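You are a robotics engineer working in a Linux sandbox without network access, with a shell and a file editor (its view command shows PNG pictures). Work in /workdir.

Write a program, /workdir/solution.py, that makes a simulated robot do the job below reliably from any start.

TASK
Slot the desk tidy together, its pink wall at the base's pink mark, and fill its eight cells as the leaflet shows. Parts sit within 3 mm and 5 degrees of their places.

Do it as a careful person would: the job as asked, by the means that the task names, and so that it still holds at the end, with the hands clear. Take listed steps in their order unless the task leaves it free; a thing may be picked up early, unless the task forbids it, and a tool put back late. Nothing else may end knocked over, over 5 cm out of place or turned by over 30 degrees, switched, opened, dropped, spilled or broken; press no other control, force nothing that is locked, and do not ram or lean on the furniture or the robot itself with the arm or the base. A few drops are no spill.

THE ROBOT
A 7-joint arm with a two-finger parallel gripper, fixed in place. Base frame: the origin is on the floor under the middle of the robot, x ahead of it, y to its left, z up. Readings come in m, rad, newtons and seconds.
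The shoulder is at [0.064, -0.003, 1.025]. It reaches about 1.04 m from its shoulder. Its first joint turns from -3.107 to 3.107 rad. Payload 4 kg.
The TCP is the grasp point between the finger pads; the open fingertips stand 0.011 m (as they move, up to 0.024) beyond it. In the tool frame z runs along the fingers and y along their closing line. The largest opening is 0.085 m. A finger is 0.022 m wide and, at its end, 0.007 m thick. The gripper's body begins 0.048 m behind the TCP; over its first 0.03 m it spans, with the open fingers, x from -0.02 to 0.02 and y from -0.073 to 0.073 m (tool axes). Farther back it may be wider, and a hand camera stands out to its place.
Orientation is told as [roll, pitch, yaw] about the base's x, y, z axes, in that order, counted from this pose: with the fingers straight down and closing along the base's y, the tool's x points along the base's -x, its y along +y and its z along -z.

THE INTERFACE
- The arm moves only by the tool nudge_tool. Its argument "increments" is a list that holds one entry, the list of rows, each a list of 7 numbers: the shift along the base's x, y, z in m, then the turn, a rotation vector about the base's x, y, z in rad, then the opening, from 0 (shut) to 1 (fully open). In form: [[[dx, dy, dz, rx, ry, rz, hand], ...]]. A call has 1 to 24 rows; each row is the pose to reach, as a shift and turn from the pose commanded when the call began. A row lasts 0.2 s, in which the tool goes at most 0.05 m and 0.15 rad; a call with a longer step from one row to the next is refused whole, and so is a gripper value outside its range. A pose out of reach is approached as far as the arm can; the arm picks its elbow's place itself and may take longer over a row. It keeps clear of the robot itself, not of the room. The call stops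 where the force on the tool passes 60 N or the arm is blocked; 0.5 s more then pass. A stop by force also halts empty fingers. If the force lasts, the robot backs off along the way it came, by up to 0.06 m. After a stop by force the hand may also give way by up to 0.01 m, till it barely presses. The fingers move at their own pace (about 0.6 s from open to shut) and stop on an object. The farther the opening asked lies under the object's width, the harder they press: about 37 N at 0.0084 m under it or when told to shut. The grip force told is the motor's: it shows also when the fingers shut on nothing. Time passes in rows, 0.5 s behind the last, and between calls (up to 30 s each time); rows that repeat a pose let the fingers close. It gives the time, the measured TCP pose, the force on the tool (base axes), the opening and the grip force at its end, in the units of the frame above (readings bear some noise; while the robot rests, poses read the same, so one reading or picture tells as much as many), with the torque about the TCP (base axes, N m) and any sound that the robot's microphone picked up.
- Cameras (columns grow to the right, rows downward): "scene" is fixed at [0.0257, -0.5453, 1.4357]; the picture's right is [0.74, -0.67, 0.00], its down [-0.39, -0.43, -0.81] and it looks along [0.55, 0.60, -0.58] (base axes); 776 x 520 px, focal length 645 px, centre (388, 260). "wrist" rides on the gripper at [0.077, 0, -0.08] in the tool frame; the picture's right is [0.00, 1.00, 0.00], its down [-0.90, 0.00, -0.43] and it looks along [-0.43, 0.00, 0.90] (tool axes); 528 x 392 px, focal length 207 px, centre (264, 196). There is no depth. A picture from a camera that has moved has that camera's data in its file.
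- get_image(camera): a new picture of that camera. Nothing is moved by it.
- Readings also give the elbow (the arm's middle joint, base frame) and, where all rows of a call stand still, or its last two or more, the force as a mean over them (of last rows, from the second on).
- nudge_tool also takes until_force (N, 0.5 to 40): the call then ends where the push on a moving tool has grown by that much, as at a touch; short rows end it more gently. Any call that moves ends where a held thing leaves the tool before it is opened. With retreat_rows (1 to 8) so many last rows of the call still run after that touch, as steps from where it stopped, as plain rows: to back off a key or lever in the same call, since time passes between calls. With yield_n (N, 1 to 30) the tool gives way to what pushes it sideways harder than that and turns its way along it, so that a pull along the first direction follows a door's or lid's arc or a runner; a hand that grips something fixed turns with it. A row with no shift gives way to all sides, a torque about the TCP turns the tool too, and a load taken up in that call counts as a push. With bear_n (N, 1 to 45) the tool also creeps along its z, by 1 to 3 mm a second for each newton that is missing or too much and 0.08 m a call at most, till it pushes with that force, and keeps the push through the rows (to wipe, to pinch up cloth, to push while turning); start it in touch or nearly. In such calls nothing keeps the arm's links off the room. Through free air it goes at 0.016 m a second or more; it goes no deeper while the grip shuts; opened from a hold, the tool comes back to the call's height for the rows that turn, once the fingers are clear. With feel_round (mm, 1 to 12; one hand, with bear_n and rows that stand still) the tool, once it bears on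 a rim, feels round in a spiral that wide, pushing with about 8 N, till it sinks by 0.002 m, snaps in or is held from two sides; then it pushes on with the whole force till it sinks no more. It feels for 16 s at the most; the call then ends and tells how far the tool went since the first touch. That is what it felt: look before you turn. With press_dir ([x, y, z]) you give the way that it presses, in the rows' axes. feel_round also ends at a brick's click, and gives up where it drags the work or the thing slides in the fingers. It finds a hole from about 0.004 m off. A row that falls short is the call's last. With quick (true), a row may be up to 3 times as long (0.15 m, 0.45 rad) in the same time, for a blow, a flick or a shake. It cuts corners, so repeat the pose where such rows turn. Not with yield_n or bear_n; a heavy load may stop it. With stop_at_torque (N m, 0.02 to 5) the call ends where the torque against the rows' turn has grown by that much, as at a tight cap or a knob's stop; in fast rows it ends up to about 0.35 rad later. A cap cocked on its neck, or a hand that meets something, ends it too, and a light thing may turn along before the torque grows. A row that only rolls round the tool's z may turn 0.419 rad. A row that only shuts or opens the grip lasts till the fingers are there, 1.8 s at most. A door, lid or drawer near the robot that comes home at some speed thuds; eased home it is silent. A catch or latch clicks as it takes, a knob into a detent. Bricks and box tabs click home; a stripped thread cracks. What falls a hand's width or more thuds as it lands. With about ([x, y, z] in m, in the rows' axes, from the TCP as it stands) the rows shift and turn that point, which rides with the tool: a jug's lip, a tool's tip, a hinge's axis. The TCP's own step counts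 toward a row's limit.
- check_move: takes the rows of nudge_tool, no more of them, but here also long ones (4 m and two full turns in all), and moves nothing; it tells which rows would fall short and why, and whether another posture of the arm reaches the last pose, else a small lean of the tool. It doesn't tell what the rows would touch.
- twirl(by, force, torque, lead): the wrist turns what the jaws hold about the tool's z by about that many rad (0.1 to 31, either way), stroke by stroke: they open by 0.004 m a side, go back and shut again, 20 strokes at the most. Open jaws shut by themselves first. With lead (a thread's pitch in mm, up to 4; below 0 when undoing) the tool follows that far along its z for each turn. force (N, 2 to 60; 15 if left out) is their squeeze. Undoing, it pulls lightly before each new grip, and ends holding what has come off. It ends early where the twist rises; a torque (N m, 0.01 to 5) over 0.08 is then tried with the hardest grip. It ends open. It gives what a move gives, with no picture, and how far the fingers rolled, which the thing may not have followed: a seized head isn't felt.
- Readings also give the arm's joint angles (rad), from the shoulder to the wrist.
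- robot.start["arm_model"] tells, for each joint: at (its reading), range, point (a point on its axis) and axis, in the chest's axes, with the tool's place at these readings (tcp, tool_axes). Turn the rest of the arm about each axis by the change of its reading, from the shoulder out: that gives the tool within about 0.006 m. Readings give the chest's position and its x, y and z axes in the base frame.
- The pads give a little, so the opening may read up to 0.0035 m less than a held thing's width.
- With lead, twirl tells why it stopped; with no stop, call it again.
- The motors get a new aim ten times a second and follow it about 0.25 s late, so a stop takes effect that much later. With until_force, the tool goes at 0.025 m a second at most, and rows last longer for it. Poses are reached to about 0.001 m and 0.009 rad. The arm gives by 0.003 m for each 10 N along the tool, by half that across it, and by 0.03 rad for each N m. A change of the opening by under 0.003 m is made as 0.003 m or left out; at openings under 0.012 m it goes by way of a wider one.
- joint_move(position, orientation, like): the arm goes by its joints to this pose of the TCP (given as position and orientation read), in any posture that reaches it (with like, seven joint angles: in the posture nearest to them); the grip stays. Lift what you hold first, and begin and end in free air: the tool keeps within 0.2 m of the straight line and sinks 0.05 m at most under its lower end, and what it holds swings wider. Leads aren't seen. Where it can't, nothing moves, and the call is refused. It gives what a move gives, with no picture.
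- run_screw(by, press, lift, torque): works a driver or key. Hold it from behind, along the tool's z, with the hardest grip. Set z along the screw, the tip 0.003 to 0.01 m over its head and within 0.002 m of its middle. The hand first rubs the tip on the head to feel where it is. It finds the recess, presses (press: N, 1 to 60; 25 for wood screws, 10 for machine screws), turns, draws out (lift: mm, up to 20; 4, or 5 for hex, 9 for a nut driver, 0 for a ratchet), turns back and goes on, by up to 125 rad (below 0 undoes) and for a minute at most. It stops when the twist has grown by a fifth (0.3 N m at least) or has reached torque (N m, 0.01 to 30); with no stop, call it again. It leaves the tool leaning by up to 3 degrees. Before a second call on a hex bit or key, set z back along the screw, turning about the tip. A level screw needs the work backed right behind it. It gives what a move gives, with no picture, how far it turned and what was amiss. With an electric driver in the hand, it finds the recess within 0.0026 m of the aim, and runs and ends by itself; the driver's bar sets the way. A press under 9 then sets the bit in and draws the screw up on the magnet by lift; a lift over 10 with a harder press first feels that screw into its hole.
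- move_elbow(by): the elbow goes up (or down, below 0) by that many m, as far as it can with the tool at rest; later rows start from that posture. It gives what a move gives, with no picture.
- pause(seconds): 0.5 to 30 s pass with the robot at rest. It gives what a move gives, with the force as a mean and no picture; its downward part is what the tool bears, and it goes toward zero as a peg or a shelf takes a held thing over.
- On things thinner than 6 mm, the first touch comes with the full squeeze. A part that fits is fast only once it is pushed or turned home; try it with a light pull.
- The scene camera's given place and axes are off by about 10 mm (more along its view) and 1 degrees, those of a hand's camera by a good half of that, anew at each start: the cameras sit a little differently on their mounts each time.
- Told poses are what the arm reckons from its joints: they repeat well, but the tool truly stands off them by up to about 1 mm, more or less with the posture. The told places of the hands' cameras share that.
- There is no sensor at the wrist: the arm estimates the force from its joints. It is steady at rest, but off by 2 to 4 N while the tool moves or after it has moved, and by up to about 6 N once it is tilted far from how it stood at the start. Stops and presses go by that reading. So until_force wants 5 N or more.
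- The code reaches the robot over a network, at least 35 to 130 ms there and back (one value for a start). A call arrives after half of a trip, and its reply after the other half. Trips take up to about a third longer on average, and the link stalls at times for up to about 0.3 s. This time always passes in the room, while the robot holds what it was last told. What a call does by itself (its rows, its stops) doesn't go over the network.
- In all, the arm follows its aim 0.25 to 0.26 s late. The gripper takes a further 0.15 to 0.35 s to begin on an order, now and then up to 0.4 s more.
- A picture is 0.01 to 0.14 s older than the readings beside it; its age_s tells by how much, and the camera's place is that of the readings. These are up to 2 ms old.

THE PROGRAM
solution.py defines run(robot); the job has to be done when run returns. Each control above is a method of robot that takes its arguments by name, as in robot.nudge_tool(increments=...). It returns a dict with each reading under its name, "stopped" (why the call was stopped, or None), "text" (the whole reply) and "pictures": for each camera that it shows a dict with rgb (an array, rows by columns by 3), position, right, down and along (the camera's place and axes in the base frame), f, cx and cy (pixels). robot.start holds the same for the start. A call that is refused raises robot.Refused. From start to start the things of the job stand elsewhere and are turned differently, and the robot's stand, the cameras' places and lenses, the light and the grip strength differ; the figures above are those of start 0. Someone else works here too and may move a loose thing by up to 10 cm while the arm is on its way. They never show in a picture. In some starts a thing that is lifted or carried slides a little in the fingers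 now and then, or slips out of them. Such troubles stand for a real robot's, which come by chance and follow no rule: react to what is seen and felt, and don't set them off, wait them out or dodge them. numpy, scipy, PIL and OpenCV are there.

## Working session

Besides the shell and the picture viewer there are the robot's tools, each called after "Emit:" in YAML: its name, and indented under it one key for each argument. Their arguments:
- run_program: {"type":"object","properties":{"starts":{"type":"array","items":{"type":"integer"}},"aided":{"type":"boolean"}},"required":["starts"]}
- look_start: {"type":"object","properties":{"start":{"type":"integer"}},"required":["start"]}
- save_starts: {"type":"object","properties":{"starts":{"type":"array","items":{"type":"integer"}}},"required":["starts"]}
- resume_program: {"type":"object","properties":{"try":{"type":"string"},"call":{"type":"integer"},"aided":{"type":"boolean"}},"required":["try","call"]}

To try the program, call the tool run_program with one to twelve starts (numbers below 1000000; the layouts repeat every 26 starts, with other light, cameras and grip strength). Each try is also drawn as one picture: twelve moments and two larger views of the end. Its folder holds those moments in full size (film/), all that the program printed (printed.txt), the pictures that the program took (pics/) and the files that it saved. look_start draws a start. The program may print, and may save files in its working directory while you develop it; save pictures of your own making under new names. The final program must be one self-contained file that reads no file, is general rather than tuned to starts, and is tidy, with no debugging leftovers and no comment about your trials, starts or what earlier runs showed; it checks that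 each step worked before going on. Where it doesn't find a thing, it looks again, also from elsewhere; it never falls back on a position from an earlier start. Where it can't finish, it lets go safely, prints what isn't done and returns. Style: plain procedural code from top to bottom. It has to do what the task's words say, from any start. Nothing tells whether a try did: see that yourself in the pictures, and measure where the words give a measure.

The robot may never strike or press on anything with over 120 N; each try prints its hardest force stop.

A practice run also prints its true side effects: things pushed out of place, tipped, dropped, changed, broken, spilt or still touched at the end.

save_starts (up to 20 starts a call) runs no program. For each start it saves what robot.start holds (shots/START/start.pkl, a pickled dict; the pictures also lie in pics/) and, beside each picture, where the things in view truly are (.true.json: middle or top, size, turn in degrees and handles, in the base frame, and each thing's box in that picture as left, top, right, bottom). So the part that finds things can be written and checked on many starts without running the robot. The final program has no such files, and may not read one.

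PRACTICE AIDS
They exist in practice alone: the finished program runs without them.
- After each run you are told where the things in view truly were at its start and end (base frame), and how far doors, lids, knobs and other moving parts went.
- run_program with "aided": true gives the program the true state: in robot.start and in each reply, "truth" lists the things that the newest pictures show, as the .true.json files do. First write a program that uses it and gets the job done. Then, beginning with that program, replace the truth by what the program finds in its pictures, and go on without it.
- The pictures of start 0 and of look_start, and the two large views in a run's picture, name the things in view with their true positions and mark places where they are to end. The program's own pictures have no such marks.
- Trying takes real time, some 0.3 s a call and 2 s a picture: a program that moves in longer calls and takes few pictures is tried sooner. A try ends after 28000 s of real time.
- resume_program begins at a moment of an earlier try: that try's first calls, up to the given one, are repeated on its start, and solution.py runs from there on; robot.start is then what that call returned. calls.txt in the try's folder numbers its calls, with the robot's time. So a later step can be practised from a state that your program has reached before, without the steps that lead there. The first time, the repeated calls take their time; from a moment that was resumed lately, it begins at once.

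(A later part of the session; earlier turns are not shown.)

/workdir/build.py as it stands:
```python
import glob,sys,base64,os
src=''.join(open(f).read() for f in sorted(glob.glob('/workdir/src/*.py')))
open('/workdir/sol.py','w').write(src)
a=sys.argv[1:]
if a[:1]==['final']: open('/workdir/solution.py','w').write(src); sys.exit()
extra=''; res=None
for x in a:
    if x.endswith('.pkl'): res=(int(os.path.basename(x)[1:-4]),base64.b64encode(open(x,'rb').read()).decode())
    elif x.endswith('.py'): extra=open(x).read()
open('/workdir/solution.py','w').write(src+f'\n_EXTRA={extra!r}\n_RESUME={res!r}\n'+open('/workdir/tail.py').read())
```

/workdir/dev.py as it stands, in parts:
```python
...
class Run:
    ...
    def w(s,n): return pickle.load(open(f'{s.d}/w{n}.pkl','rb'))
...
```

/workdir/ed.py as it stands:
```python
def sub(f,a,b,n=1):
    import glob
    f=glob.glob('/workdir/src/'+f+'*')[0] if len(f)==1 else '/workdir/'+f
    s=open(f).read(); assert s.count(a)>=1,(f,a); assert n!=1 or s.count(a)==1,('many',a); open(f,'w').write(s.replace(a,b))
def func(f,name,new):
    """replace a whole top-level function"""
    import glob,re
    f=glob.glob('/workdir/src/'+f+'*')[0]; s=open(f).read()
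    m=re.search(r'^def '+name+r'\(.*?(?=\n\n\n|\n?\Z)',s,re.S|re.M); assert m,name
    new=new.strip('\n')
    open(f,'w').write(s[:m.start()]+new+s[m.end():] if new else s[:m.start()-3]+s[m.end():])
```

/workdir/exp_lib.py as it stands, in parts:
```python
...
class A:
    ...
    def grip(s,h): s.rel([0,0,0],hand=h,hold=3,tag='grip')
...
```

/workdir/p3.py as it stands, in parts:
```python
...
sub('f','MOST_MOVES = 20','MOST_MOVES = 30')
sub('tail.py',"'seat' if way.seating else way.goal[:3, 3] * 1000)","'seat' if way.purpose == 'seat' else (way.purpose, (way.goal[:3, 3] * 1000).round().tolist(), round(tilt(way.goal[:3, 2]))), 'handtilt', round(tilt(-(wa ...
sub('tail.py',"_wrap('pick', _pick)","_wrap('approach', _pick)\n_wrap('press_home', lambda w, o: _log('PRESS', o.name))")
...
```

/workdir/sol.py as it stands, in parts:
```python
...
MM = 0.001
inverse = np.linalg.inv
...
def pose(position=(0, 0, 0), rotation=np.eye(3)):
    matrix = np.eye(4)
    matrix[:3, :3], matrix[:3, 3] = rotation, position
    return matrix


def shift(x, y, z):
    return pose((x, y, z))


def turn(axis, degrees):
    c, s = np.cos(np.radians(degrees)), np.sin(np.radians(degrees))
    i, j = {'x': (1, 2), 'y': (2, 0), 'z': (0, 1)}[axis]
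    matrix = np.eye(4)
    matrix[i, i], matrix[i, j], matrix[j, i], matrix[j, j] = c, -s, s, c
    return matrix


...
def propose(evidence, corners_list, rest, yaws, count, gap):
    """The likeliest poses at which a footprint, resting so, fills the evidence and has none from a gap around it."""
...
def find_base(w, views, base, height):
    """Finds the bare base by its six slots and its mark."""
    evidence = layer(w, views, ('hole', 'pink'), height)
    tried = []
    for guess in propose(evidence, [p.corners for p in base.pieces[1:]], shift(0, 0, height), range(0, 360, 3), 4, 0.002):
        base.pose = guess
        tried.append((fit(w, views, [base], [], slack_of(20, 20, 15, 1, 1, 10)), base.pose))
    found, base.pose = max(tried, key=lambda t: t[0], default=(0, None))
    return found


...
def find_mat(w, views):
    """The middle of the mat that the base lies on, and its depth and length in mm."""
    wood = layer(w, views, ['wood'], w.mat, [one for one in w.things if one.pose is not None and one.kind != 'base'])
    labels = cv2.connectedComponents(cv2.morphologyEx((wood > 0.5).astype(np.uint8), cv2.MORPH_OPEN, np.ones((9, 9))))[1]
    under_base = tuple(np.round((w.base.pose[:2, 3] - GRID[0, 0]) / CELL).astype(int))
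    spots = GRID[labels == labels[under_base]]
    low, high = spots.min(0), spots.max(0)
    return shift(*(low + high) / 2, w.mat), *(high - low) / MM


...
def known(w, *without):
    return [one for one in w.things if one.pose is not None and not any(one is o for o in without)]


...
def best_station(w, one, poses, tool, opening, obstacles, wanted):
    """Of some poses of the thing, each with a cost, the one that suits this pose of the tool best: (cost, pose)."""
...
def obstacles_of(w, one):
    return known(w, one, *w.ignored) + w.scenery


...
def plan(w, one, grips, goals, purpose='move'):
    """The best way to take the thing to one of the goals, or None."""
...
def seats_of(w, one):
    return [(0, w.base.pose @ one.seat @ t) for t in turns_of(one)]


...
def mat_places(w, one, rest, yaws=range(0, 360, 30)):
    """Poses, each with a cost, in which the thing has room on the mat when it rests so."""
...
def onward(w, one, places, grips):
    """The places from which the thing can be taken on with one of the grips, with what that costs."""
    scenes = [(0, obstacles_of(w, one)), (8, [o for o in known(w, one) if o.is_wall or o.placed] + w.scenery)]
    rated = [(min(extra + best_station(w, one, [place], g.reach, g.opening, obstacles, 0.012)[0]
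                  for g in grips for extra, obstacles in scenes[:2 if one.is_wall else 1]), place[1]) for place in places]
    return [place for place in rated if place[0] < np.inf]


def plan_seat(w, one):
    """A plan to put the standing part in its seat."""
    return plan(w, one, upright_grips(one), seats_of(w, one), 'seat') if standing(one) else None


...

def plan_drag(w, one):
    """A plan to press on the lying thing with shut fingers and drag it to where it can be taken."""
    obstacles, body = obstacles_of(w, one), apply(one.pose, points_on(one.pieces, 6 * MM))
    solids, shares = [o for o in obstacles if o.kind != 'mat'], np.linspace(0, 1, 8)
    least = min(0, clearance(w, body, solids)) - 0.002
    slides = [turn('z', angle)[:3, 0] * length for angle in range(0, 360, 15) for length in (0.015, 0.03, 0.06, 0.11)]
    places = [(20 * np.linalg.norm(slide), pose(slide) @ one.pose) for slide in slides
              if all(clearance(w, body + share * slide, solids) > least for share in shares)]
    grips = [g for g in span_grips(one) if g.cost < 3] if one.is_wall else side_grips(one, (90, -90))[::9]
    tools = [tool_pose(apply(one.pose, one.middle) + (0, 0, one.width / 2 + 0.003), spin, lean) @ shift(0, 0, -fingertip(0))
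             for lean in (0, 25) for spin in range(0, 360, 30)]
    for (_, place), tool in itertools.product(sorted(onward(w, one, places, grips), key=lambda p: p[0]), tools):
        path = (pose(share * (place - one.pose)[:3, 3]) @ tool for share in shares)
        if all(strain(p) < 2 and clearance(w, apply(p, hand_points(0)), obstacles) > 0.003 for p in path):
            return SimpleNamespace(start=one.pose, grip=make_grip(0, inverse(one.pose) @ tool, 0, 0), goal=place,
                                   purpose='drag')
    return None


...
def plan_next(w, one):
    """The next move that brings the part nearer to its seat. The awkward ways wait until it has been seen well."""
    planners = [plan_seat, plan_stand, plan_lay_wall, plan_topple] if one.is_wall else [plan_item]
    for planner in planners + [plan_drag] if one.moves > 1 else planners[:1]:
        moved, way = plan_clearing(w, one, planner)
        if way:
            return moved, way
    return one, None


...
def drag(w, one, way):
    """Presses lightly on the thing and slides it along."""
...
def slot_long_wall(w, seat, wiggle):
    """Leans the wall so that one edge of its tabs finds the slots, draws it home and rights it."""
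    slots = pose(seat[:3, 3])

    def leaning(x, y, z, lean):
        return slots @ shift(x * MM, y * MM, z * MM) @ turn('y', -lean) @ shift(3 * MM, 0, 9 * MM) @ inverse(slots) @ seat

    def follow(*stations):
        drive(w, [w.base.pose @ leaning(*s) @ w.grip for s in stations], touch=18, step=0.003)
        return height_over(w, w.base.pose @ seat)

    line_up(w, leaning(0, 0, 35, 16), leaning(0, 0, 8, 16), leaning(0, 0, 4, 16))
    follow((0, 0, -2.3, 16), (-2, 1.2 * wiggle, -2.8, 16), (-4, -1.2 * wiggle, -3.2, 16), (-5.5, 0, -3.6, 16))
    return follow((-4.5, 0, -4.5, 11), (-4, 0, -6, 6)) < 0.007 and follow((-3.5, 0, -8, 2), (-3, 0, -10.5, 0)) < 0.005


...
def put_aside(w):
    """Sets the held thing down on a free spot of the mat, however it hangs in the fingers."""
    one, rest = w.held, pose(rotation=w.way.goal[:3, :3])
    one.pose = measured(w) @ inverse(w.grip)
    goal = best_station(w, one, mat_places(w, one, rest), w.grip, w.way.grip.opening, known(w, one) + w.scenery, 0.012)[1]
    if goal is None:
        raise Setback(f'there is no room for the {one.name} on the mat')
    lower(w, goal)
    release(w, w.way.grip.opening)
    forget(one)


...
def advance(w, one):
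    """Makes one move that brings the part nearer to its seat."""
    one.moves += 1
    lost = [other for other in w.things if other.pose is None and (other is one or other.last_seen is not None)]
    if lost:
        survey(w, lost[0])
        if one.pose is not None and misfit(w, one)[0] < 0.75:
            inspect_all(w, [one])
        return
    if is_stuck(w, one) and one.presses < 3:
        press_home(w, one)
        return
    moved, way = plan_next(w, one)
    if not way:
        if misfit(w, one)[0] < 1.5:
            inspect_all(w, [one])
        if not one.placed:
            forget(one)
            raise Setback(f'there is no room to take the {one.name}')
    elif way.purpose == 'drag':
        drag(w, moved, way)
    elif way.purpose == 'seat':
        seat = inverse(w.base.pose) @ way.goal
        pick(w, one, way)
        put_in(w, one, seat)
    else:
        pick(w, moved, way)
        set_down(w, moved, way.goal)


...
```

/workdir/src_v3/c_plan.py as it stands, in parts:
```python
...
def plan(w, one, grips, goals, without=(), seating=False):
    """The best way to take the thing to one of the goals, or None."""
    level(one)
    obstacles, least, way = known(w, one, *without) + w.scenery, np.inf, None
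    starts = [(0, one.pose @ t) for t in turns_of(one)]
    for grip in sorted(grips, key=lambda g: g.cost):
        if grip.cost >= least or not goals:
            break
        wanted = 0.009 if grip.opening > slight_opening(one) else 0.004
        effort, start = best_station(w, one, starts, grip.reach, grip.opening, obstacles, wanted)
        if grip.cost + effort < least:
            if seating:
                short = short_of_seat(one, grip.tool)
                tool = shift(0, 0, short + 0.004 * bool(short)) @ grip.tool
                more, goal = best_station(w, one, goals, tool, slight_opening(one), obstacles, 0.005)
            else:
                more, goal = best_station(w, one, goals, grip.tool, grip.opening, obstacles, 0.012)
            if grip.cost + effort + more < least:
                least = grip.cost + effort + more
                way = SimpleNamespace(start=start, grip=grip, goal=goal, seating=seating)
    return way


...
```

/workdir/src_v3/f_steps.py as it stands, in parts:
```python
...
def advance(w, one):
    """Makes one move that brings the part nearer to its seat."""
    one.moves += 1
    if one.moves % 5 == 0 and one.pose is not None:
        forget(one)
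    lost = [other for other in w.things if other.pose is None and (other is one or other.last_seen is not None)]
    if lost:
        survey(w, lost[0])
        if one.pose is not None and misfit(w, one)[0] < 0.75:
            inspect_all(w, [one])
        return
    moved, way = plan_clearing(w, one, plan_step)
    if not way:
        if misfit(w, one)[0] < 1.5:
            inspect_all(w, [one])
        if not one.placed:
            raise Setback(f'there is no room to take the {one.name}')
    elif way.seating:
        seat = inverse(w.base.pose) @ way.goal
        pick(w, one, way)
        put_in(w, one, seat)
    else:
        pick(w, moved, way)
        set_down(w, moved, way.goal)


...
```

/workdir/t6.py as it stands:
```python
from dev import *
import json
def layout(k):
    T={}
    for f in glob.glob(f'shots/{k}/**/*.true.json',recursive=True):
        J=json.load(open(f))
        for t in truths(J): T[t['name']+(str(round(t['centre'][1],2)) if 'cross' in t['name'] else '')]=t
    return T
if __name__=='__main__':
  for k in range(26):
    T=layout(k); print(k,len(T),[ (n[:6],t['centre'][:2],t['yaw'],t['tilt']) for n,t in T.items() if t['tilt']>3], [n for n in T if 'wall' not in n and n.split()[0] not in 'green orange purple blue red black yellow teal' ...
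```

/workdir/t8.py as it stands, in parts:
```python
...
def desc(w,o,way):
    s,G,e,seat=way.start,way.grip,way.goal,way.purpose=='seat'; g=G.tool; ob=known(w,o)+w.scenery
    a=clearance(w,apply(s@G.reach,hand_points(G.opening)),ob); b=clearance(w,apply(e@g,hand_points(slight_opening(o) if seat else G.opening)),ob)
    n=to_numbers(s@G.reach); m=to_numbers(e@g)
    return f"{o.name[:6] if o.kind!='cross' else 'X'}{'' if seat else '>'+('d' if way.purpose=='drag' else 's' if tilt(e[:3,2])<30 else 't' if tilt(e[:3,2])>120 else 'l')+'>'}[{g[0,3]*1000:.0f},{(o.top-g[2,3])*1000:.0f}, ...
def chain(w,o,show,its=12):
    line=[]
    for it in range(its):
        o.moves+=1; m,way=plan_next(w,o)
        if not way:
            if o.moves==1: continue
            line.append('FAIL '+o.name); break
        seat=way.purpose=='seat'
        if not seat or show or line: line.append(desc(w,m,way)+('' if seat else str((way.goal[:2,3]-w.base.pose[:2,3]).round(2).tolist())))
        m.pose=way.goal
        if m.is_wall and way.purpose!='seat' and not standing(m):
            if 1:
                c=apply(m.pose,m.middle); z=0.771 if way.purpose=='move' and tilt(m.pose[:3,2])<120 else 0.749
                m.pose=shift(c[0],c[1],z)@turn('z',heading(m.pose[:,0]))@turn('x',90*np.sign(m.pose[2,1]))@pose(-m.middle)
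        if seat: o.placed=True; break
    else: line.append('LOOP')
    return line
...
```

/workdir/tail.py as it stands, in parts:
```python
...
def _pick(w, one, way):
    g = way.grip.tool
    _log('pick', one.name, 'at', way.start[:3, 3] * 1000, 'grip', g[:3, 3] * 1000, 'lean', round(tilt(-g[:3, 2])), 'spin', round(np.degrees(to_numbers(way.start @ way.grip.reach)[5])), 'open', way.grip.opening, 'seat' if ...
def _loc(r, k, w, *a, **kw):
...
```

Emit:
resume_program:
  try: "024_start41"
  call: 163

```text
start 41: the program ran to its end; ended at 501 s after 96 calls; force stops 0; side effects: none; picture: runs/032_start41/film.png
truly, at the start (base frame, m): long pink wall middle [0.61, 0.445, 0.77], turned -90.0 degrees; long yellow wall middle [0.66, 0.445, 0.776], turned -90.0 degrees; long teal wall middle [0.71, 0.445, 0.782], turned -90.0 degrees; white cross wall middle [0.66, -0.025, 0.779], turned -90.0 degrees; white cross wall middle [0.66, -0.075, 0.779], turned -90.0 degrees; white cross wall middle [0.66, -0.125, 0.779], turned -90.0 degrees; white cross wall middle [0.66, -0.175, 0.779], turned -90.0 degrees; white cross wall middle [0.66, -0.225, 0.779], turned -90.0 degrees; green glue bottle middle [0.335, 0.041, 0.758], turned -91.0 degrees; orange crayon box middle [0.561, 0.464, 0.796], turned 155.0 degrees; purple glitter tube middle [0.433, 0.505, 0.796], turned -36.0 degrees; blue chalk box middle [0.448, -0.234, 0.793], turned -76.0 degrees; red poster paint pot middle [0.433, -0.158, 0.782], turned 26.0 degrees; black clip box middle [0.454, -0.019, 0.782], turned 43.0 degrees; yellow poster paint pot middle [0.451, 0.389, 0.782], turned -170.0 degrees; teal glue stick middle [0.534, 0.34, 0.787], turned 134.0 degrees
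truly, at the end (base frame, m): long pink wall middle [0.535, 0.16, 0.776], turned -90.0 degrees; long yellow wall middle [0.583, 0.16, 0.782], turned -90.0 degrees; long teal wall middle [0.631, 0.16, 0.788], turned -90.0 degrees; white cross wall middle [0.66, -0.025, 0.779], turned -90.0 degrees; white cross wall middle [0.66, -0.075, 0.779], turned -90.0 degrees; white cross wall middle [0.66, -0.125, 0.779], turned -90.0 degrees; white cross wall middle [0.66, -0.175, 0.779], turned -90.0 degrees; white cross wall middle [0.66, -0.225, 0.779], turned -90.0 degrees; green glue bottle middle [0.335, 0.041, 0.758], turned -91.0 degrees; orange crayon box middle [0.542, 0.526, 0.796], turned 150.0 degrees; purple glitter tube middle [0.433, 0.505, 0.796], turned -36.0 degrees; blue chalk box middle [0.448, -0.234, 0.793], turned -76.0 degrees; red poster paint pot middle [0.433, -0.158, 0.782], turned 26.0 degrees; black clip box middle [0.454, -0.019, 0.782], turned 43.0 degrees; yellow poster paint pot middle [0.451, 0.389, 0.782], turned -170.0 degrees; teal glue stick middle [0.534, 0.34, 0.787], turned 134.0 degrees
```

```bash
cd /workdir && grep -v "tidy 0\|misfit" runs/032_start41/log.txt | cut -c1-220 | head -90
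```

```text
 163 DRAGPLAN [-7.8 29.   0. ]
 163 pick teal wall at [669.6 237.3 749.3] grip [ 0.  30.2 27.5] lean 90 spin 0 open 0 ('drag', [662.0, 266.0, 749.0], 90) handtilt 0
 166  loose teal wall 0.77 [ 0.2 -0.7 -0.4 -0.2 -0.  -0.1] 
 168  loose teal wall 0.85 [-0.1  0.5  0.2 -0.1  0.   0. ] 
 169  STOP stopped in row 5: the force on the tool changed by as much as was asked; the commanded pose now lies on the row's line, as far along as the tool got
 169 drive False touch 6 miss [-0.3  0.2  5. ] [-0.2 -0.2 -0. ] F [-0.2  0.2  2.5] w 0.0
 170 F [2.0, -3.1, 7.5] clock: 322.5
position: [0.6913, 0.2656, 0.7766]
orientation: [0.007, 0.008, -3.142]
contact_force: [2.0, -3.1, 7.5]
ft_torque: [-0.11, -0.13, 0.02]
grip_width: 0.0
grasp_force: 25.5
joint angles: [0.412, 1.166, 0.033, 0.745, -0.023, 1.225, -0.391]
elbow: [0.4169, 0.15, 1.191]
joints allow a turn abo
 170 == ADVANCE teal wall t 322.5 cpu 4
 170  SURVEY teal wall
 171   drive True touch None miss [-2.6  1.4 -4.9] [ 0.1 -0.1 -0.1] F [0.6 1.2 1.1] w 0.0
 181    search teal wall [0.13, 0.03, 0.03, 0.02, 0.0]
 181    hunt teal wall [0.78, 0.78, 0.78, 0.78]
 181   located teal wall [697.1 238.1 749.5] 
 181 == ADVANCE teal wall t 341.2 cpu 10
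 181  pick orange box at [561.3 465.3 745.6] grip [-3.2  0.  90.8] lean 12 spin 66 open 0.056 ('move', [542.0, 526.0, 746.0], 0) handtilt 12
 184   loose orange box 0.54 [-0.3 -0.4 -0.2 -0.   0.  -0.4] 
 186   loose orange box 0.71 [-0.2  0.3  0.1 -0.  -0.  -0.1] 
 187  drive True touch 9 miss [ 0.7 -0.5  0.1] [0.1 0.  0. ] F [0.5 0.8 1.1] w 0.0564
 188  grip True 0.0352 33.9
 190  held 0.62 [-0.2 -0.  -0.8 -0.  -0.   0. ] 
 193   STOP stopped in row 10: the force on the tool changed by as much as was asked; the commanded pose now lies on the row's line, as far along as the tool got
 193  drive False touch 7 miss [-0.   0.5  7.2] [-0.1 -0.   0.3] F [ 0.4  0.6 -0.1] w 0.0352
 194 == ADVANCE teal wall t 374.6 cpu 13
 194  pick teal wall at [669.6 237.4 749.5] grip [-72.  -13.1  27.5] lean 90 spin 91 open 0.085 ('move', [610.0, 439.0, 781.0], 106) handtilt 0
 197   loose teal wall 0.81 [ 0.3  0.6  0.1 -0.1  0.   0.4] 
 199   loose teal wall 0.9 [ 0.   0.2 -0.1  0.  -0.1 -0.2] 
 200  drive True touch 9 miss [ 0.1 -0.4 -0.8] [-0.1  0.3 -0.1] F [0.5 0.1 0.4] w 0.0852
 201  grip True 0.0732 34.0
 205   STOP stopped in row 21: the force on the tool changed by as much as was asked; the commanded pose now lies on the row's line, as far along as the tool got
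 205  drive False touch 7 miss [-0.1 -0.1  9.3] [0.1 0.  0. ] F [-0.5  1.3  0.5] w 0.0732
 206 == ADVANCE teal wall t 404.7 cpu 15
 206  SURVEY teal wall
 216    search teal wall [0.21, 0.17, 0.04, 0.01, 0.0]
 216    hunt teal wall [0.76, 0.76, 0.76, 0.27]
 216   located teal wall [610.3 413.9 771.6] 
 216 == ADVANCE teal wall t 421.1 cpu 21
 216  pick teal wall at [610.3 441.4 771.6] grip [ 0.   0.  74.4] lean 0 spin 0 open 0.029 ('move', [458.0, 190.0, 755.0], 0) handtilt 40
 219   loose teal wall 0.64 [ 0.8 -0.4 -0.3 -0.3 -0.2  0.1] 
 221   loose teal wall 0.82 [-0.4 -0.3  0.   0.2  0.  -0. ] 
 222  drive True touch 9 miss [ 0.2  0.1 -0. ] [-0.1 -0.1 -0.2] F [-0.1  0.8 -0.5] w 0.0289
 225  grip False 0.0144 34.1
 226  drive True touch 20 miss [ 0.1 -0.1 -0.4] [-0.2  0.4  0.1] F [ 0.9  0.8 -1. ] w 0.006
 227  grip True 0.006 33.1
 229  held 0.54 [ 0.9 -0.  -4.7 -0.  -0.5  0. ] 
 232   STOP stopped in row 10: the force on the tool changed by as much as was asked; the commanded pose now lies on the row's line, as far along as the tool got
 232  drive False touch 7 miss [-0.3 -0.1  8.4] [ 0.  -0.1  0. ] F [ 0.3 -0.6  0.4] w 0.006
 233 == ADVANCE teal wall t 460.6 cpu 22
 233  pick teal wall at [458.  190.  754.8] grip [ 0.   0.  61.5] lean 0 spin 90 open 0.026 seat handtilt 0
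 236   loose teal wall 0.63 [-0.5  1.4  0.1 -0.1  0.  -0. ] 
 238   loose teal wall 0.64 [ 0.1  0.1  0.  -0.   0.  -0. ] 
 239  drive True touch 9 miss [-0.1  0.1 -0.5] [-0.   0.1 -0. ] F [1.5 0.6 1.2] w 0.026
 240  grip True 0.006 32.8
 242   held 0.49 [ 0.3 -0.   0.  -0.  -0.3  0. ] 
 243   drive True touch 9 miss [-0.3 -0.1  0. ] [ 0.2  0.1 -0. ] F [1.3 0.7 0.6] w 0.006
 244   held 0.47 [-0.   0.   0.3  0.   0.3  0. ] 
 245   drive True touch 9 miss [ 0.2  0.4 -0.1] [ 0.2 -0.2 -0. ] F [1.3 0.2 1.5] w 0.006
 246   held 0.47 [-0. -0. -0. -0.  0.  0.] 
 247   drive True touch 9 miss [0.1 0.  0. ] [-0.3  0.1  0. ] F [1.3 0.7 1.8] w 0.006
 248   drive True touch 18 miss [ 1.2 -0.1  0.9] [-0.4 -0.1  0.1] F [3.4 0.2 3. ] w 0.006
 249   drive True touch 18 miss [-0.8  0.4 -0.2] [-0.  -0.1 -0.1] F [0.4 1.2 0.4] w 0.006
 250   drive True touch 18 miss [-1.   0.1  2.2] [ 0.4 -0.  -0. ] F [-2.9  0.6  4.8] w 0.006
 250  insert 0.7
 256  inspect teal wall 0.83
 256 RECOVER
 259  refind [-0.2 -0.1  0.  -0. ]
```

```bash
cd /workdir && python - <<'E'
from ed import *
func('c','plan_drag','')
func('f','drag','')
sub('c',"""    for planner in planners + [plan_drag] if one.moves > 1 else planners[:1]:""","""    for planner in planners if one.moves > 1 else planners[:1]:""")
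sub('f',"""    elif way.purpose == 'drag':
        drag(w, moved, way)
""","")
E
grep -n "purpose" src/*.py; awk 'length>120{print FILENAME": "FNR": "length}' src/*.py; python -m pyflakes sol.py 2>&1 | head
```

```text
src/c_plan.py:186:def plan(w, one, grips, goals, purpose='move'):
src/c_plan.py:197:            if purpose == 'seat':
src/c_plan.py:205:                way = SimpleNamespace(start=start, grip=grip, goal=goal, purpose=purpose)
src/f_steps.py:254:    elif way.purpose == 'seat':
src/b_vision.py: 311: 122
src/b_vision.py: 501: 121
src/c_plan.py: 252: 122
src/f_steps.py: 95: 122
src/f_steps.py: 192: 122
python3.13: No module named pyflakes
```

```bash
cd /workdir && python - <<'E'
from ed import *
sub('c',"def plan(w, one, grips, goals, purpose='move'):","def plan(w, one, grips, goals, seating=False):")
sub('c',"if purpose == 'seat':","if seating:")
sub('c',"purpose=purpose","seating=seating")
sub('c',"seats_of(w, one), 'seat')","seats_of(w, one), seating=True)")
sub('f',"elif way.purpose == 'seat':","elif way.seating:")
sub('b',"""    tried = []
    for guess in propose(evidence, [p.corners for p in base.pieces[1:]], shift(0, 0, height), range(0, 360, 3), 4, 0.002):
""","""    marks, tried = [p.corners for p in base.pieces[1:]], []
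    for guess in propose(evidence, marks, shift(0, 0, height), range(0, 360, 3), 4, 0.002):
""")
sub('b',"""    labels = cv2.connectedComponents(cv2.morphologyEx((wood > 0.5).astype(np.uint8), cv2.MORPH_OPEN, np.ones((9, 9))))[1]
""","""    patches = cv2.morphologyEx((wood > 0.5).astype(np.uint8), cv2.MORPH_OPEN, np.ones((9, 9)))
    labels = cv2.connectedComponents(patches)[1]
""")
sub('c',"""    scenes = [(0, obstacles_of(w, one)), (8, [o for o in known(w, one) if o.is_wall or o.placed] + w.scenery)]
    rated = [(min(extra + best_station(w, one, [place], g.reach, g.opening, obstacles, 0.012)[0]
                  for g in grips for extra, obstacles in scenes[:2 if one.is_wall else 1]), place[1]) for place in places]
""","""    scenes = [(0, obstacles_of(w, one))]
    if one.is_wall:
        scenes.append((8, [o for o in known(w, one) if o.is_wall or o.placed] + w.scenery))
    rated = [(min(extra + best_station(w, one, [place], g.reach, g.opening, obstacles, 0.012)[0]
                  for g in grips for extra, obstacles in scenes), place[1]) for place in places]
""")
sub('f',"""    slots = pose(seat[:3, 3])

    def leaning(x, y, z, lean):
        return slots @ shift(x * MM, y * MM, z * MM) @ turn('y', -lean) @ shift(3 * MM, 0, 9 * MM) @ inverse(slots) @ seat
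""","""    slots, from_edge = pose(seat[:3, 3]), pose((3 * MM, 0, 9 * MM), seat[:3, :3])

    def leaning(x, y, z, lean):
        return slots @ shift(x * MM, y * MM, z * MM) @ turn('y', -lean) @ from_edge
""")
sub('f',"""    goal = best_station(w, one, mat_places(w, one, rest), w.grip, w.way.grip.opening, known(w, one) + w.scenery, 0.012)[1]
""","""    _, goal = best_station(w, one, mat_places(w, one, rest), w.grip, w.way.grip.opening, obstacles_of(w, one), 0.012)
""")
s=open('tail.py').read().replace("'seat' if way.purpose == 'seat' else (way.purpose, ","'seat' if way.seating else ('move', "); open('tail.py','w').write(s)
s=open('t8.py').read().replace("way.purpose=='seat'","way.seating").replace("'d' if way.purpose=='drag' else ","").replace("way.purpose!='seat'","not way.seating").replace("way.purpose=='move' and ",""); open('t8.py','w').write(s)
E
awk 'length>120{print FILENAME": "FNR": "length}' src/*.py; python build.py; (timeout 550 python t8.py 0 1 2 3 4 5 6 7 8 9 10 11 12 > o1.txt 2>&1 &) ; sleep 5; timeout 540 python t8.py 13 14 15 16 18 19 20 21 22 23 24 25 > o2.txt 2>&1; sleep 15; cut -c1-200 o1.txt o2.txt; grep -c "FAIL\|LOOP" o1.txt o2.txt
```

```text
0 14 [5, 4, 6] orange>s>[-3,9,L12 o56 s50/30 c22/30.0][-0.12, 0.23] pink w[0,-5,L15 o26 s90/90 c6/18.3] yellow[0,-4,L30 o26 s90/90 c6/23.5] teal w[-24,5,L50 o26 s90/90 c22/10.0] X[6,7,L0 o26 s0/0 c14/
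1 10 [5, 4, 6] yellow>s>[12,17,L55 o56 s9/180 c10/21.1][-0.12, 0.27] yellow[-3,-5,L12 o56 s35/50 c30/2.3]
2 9 [5, 4, 6] 
3 9 [5, 4, 6] 
4 23 [5, 4, 6] yellow>l>[10,25,L90 o56 s1/0 c20/20.4][-0.07, 0.37] yellow>s>[8,19,L55 o56 s0/180 c9/15.3][-0.08, 0.37] yellow[-3,-5,L12 o56 s55/50 c30/2.3] teal s>l>[10,29,L90 o53 s-1/90 c15/15.9][-0.
5 12 [4, 4, 6] green >l>[10,62,L105 o56 s3/-120 c8/14.1][-0.11, -0.4] green >s>[8,54,L55 o56 s-120/-180 c9/30.0][-0.1, -0.38] green [0,25,L0 o56 s-45/10 c30/5.4]
6 10 [5, 4, 6] orange>l>[-10,17,L75 o56 s167/-90 c14/8.0][0.12, -0.03] orange>s>[7,13,L45 o56 s90/180 c8/30.0][-0.13, 0.37] orange[0,9,L0 o56 s90/90 c30/4.6]
7 17 [5, 4, 6] blue b>l>[-10,47,L90 o56 s-73/-90 c20/20.4][-0.09, -0.29] blue b>s>[7,26,L45 o56 s90/120 c8/18.5][-0.09, -0.28] blue b[0,-1,L0 o56 s-60/90 c30/8.6] red po>l>[10,28,L105 o56 s-7/-90 c14/
8 14 [5, 4, 6] red po>l>[10,28,L105 o56 s-4/-90 c14/14.1][-0.06, -0.31] red po>s>[8,19,L55 o56 s-90/-150 c9/15.3][-0.09, -0.31] red po[-3,-8,L12 o56 s10/-50 c30/2.9]
9 10 [5, 4, 6] orange>s>[8,29,L55 o56 s-32/180 c9/30.0][-0.12, 0.34] orange[0,9,L0 o56 s90/90 c30/4.6] teal s>s>[12,20,L55 o53 s-1/180 c12/30.0][-0.12, 0.2] teal s[0,-1,L0 o53 s40/40 c30/3.4]
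10 8 [5, 4, 6] 
11 7 [5, 4, 6] 
13 9 [5, 4, 6] purple>s>[8,29,L55 o56 s-2/180 c9/15.6][-0.13, 0.28] purple[0,9,L0 o56 s45/55 c30/4.6]
14 13 [5, 4, 6] orange>l>[10,32,L75 o56 s-32/0 c14/10.5][0.15, 0.38] orange>s>[8,29,L55 o56 s0/90 c9/15.6][-0.13, -0.18] orange[0,9,L0 o56 s-0/90 c30/4.6]
15 13 [5, 4, 6] green >l>[10,75,L105 o56 s-1/-90 c14/14.1][-0.04, -0.34] green >s>[8,54,L55 o56 s-90/90 c9/14.1][-0.04, -0.31] green [0,25,L0 o56 s-15/10 c30/5.4]
16 8 [5, 4, 6] 
18 12 [5, 4, 6] purple>l>[10,35,L90 o56 s1/0 c20/20.4][-0.03, 0.39] purple>s>[8,29,L55 o56 s0/180 c9/30.0][-0.08, 0.36] purple[0,9,L0 o56 s50/55 c30/4.6]
19 9 [5, 4, 6] yellow>s>[8,19,L55 o56 s0/180 c9/15.3][-0.12, 0.33] yellow[-3,-5,L12 o56 s40/50 c30/2.3]
20 7 [4, 4, 6] 
21 13 [5, 4, 6] green >l>[14,63,L105 o56 s3/90 c24/8.4][-0.12, -0.04] green >s>[7,53,L45 o56 s90/-150 c8/24.0][-0.12, -0.18] green [0,25,L0 o56 s-15/10 c30/5.4]
22 8 [5, 4, 6] 
23 11 [5, 4, 6] orange>s>[0,9,L0 o56 s6/60 c22/30.0][-0.12, 0.25] pink w[0,-5,L15 o26 s90/90 c6/18.3] blue b>l>[10,33,L90 o56 s-22/90 c10/20.4][-0.09, 0.41] blue b>s>[8,27,L55 o56 s90/180 c9/30.0][-0.
24 9 [5, 4, 6] 
25 14 [5, 4, 6] teal s>l>[10,31,L105 o53 s-1/120 c8/9.7][-0.13, 0.39] teal s>s>[12,20,L55 o53 s120/-90 c13/22.8][-0.13, 0.38] teal s[0,-1,L0 o53 s50/-40 c30/3.4]
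o1.txt:0
o2.txt:0
```

```bash
cd /workdir && python build.py && rm -rf src_v4 && cp -r src src_v4
```

```text
(no output)
```

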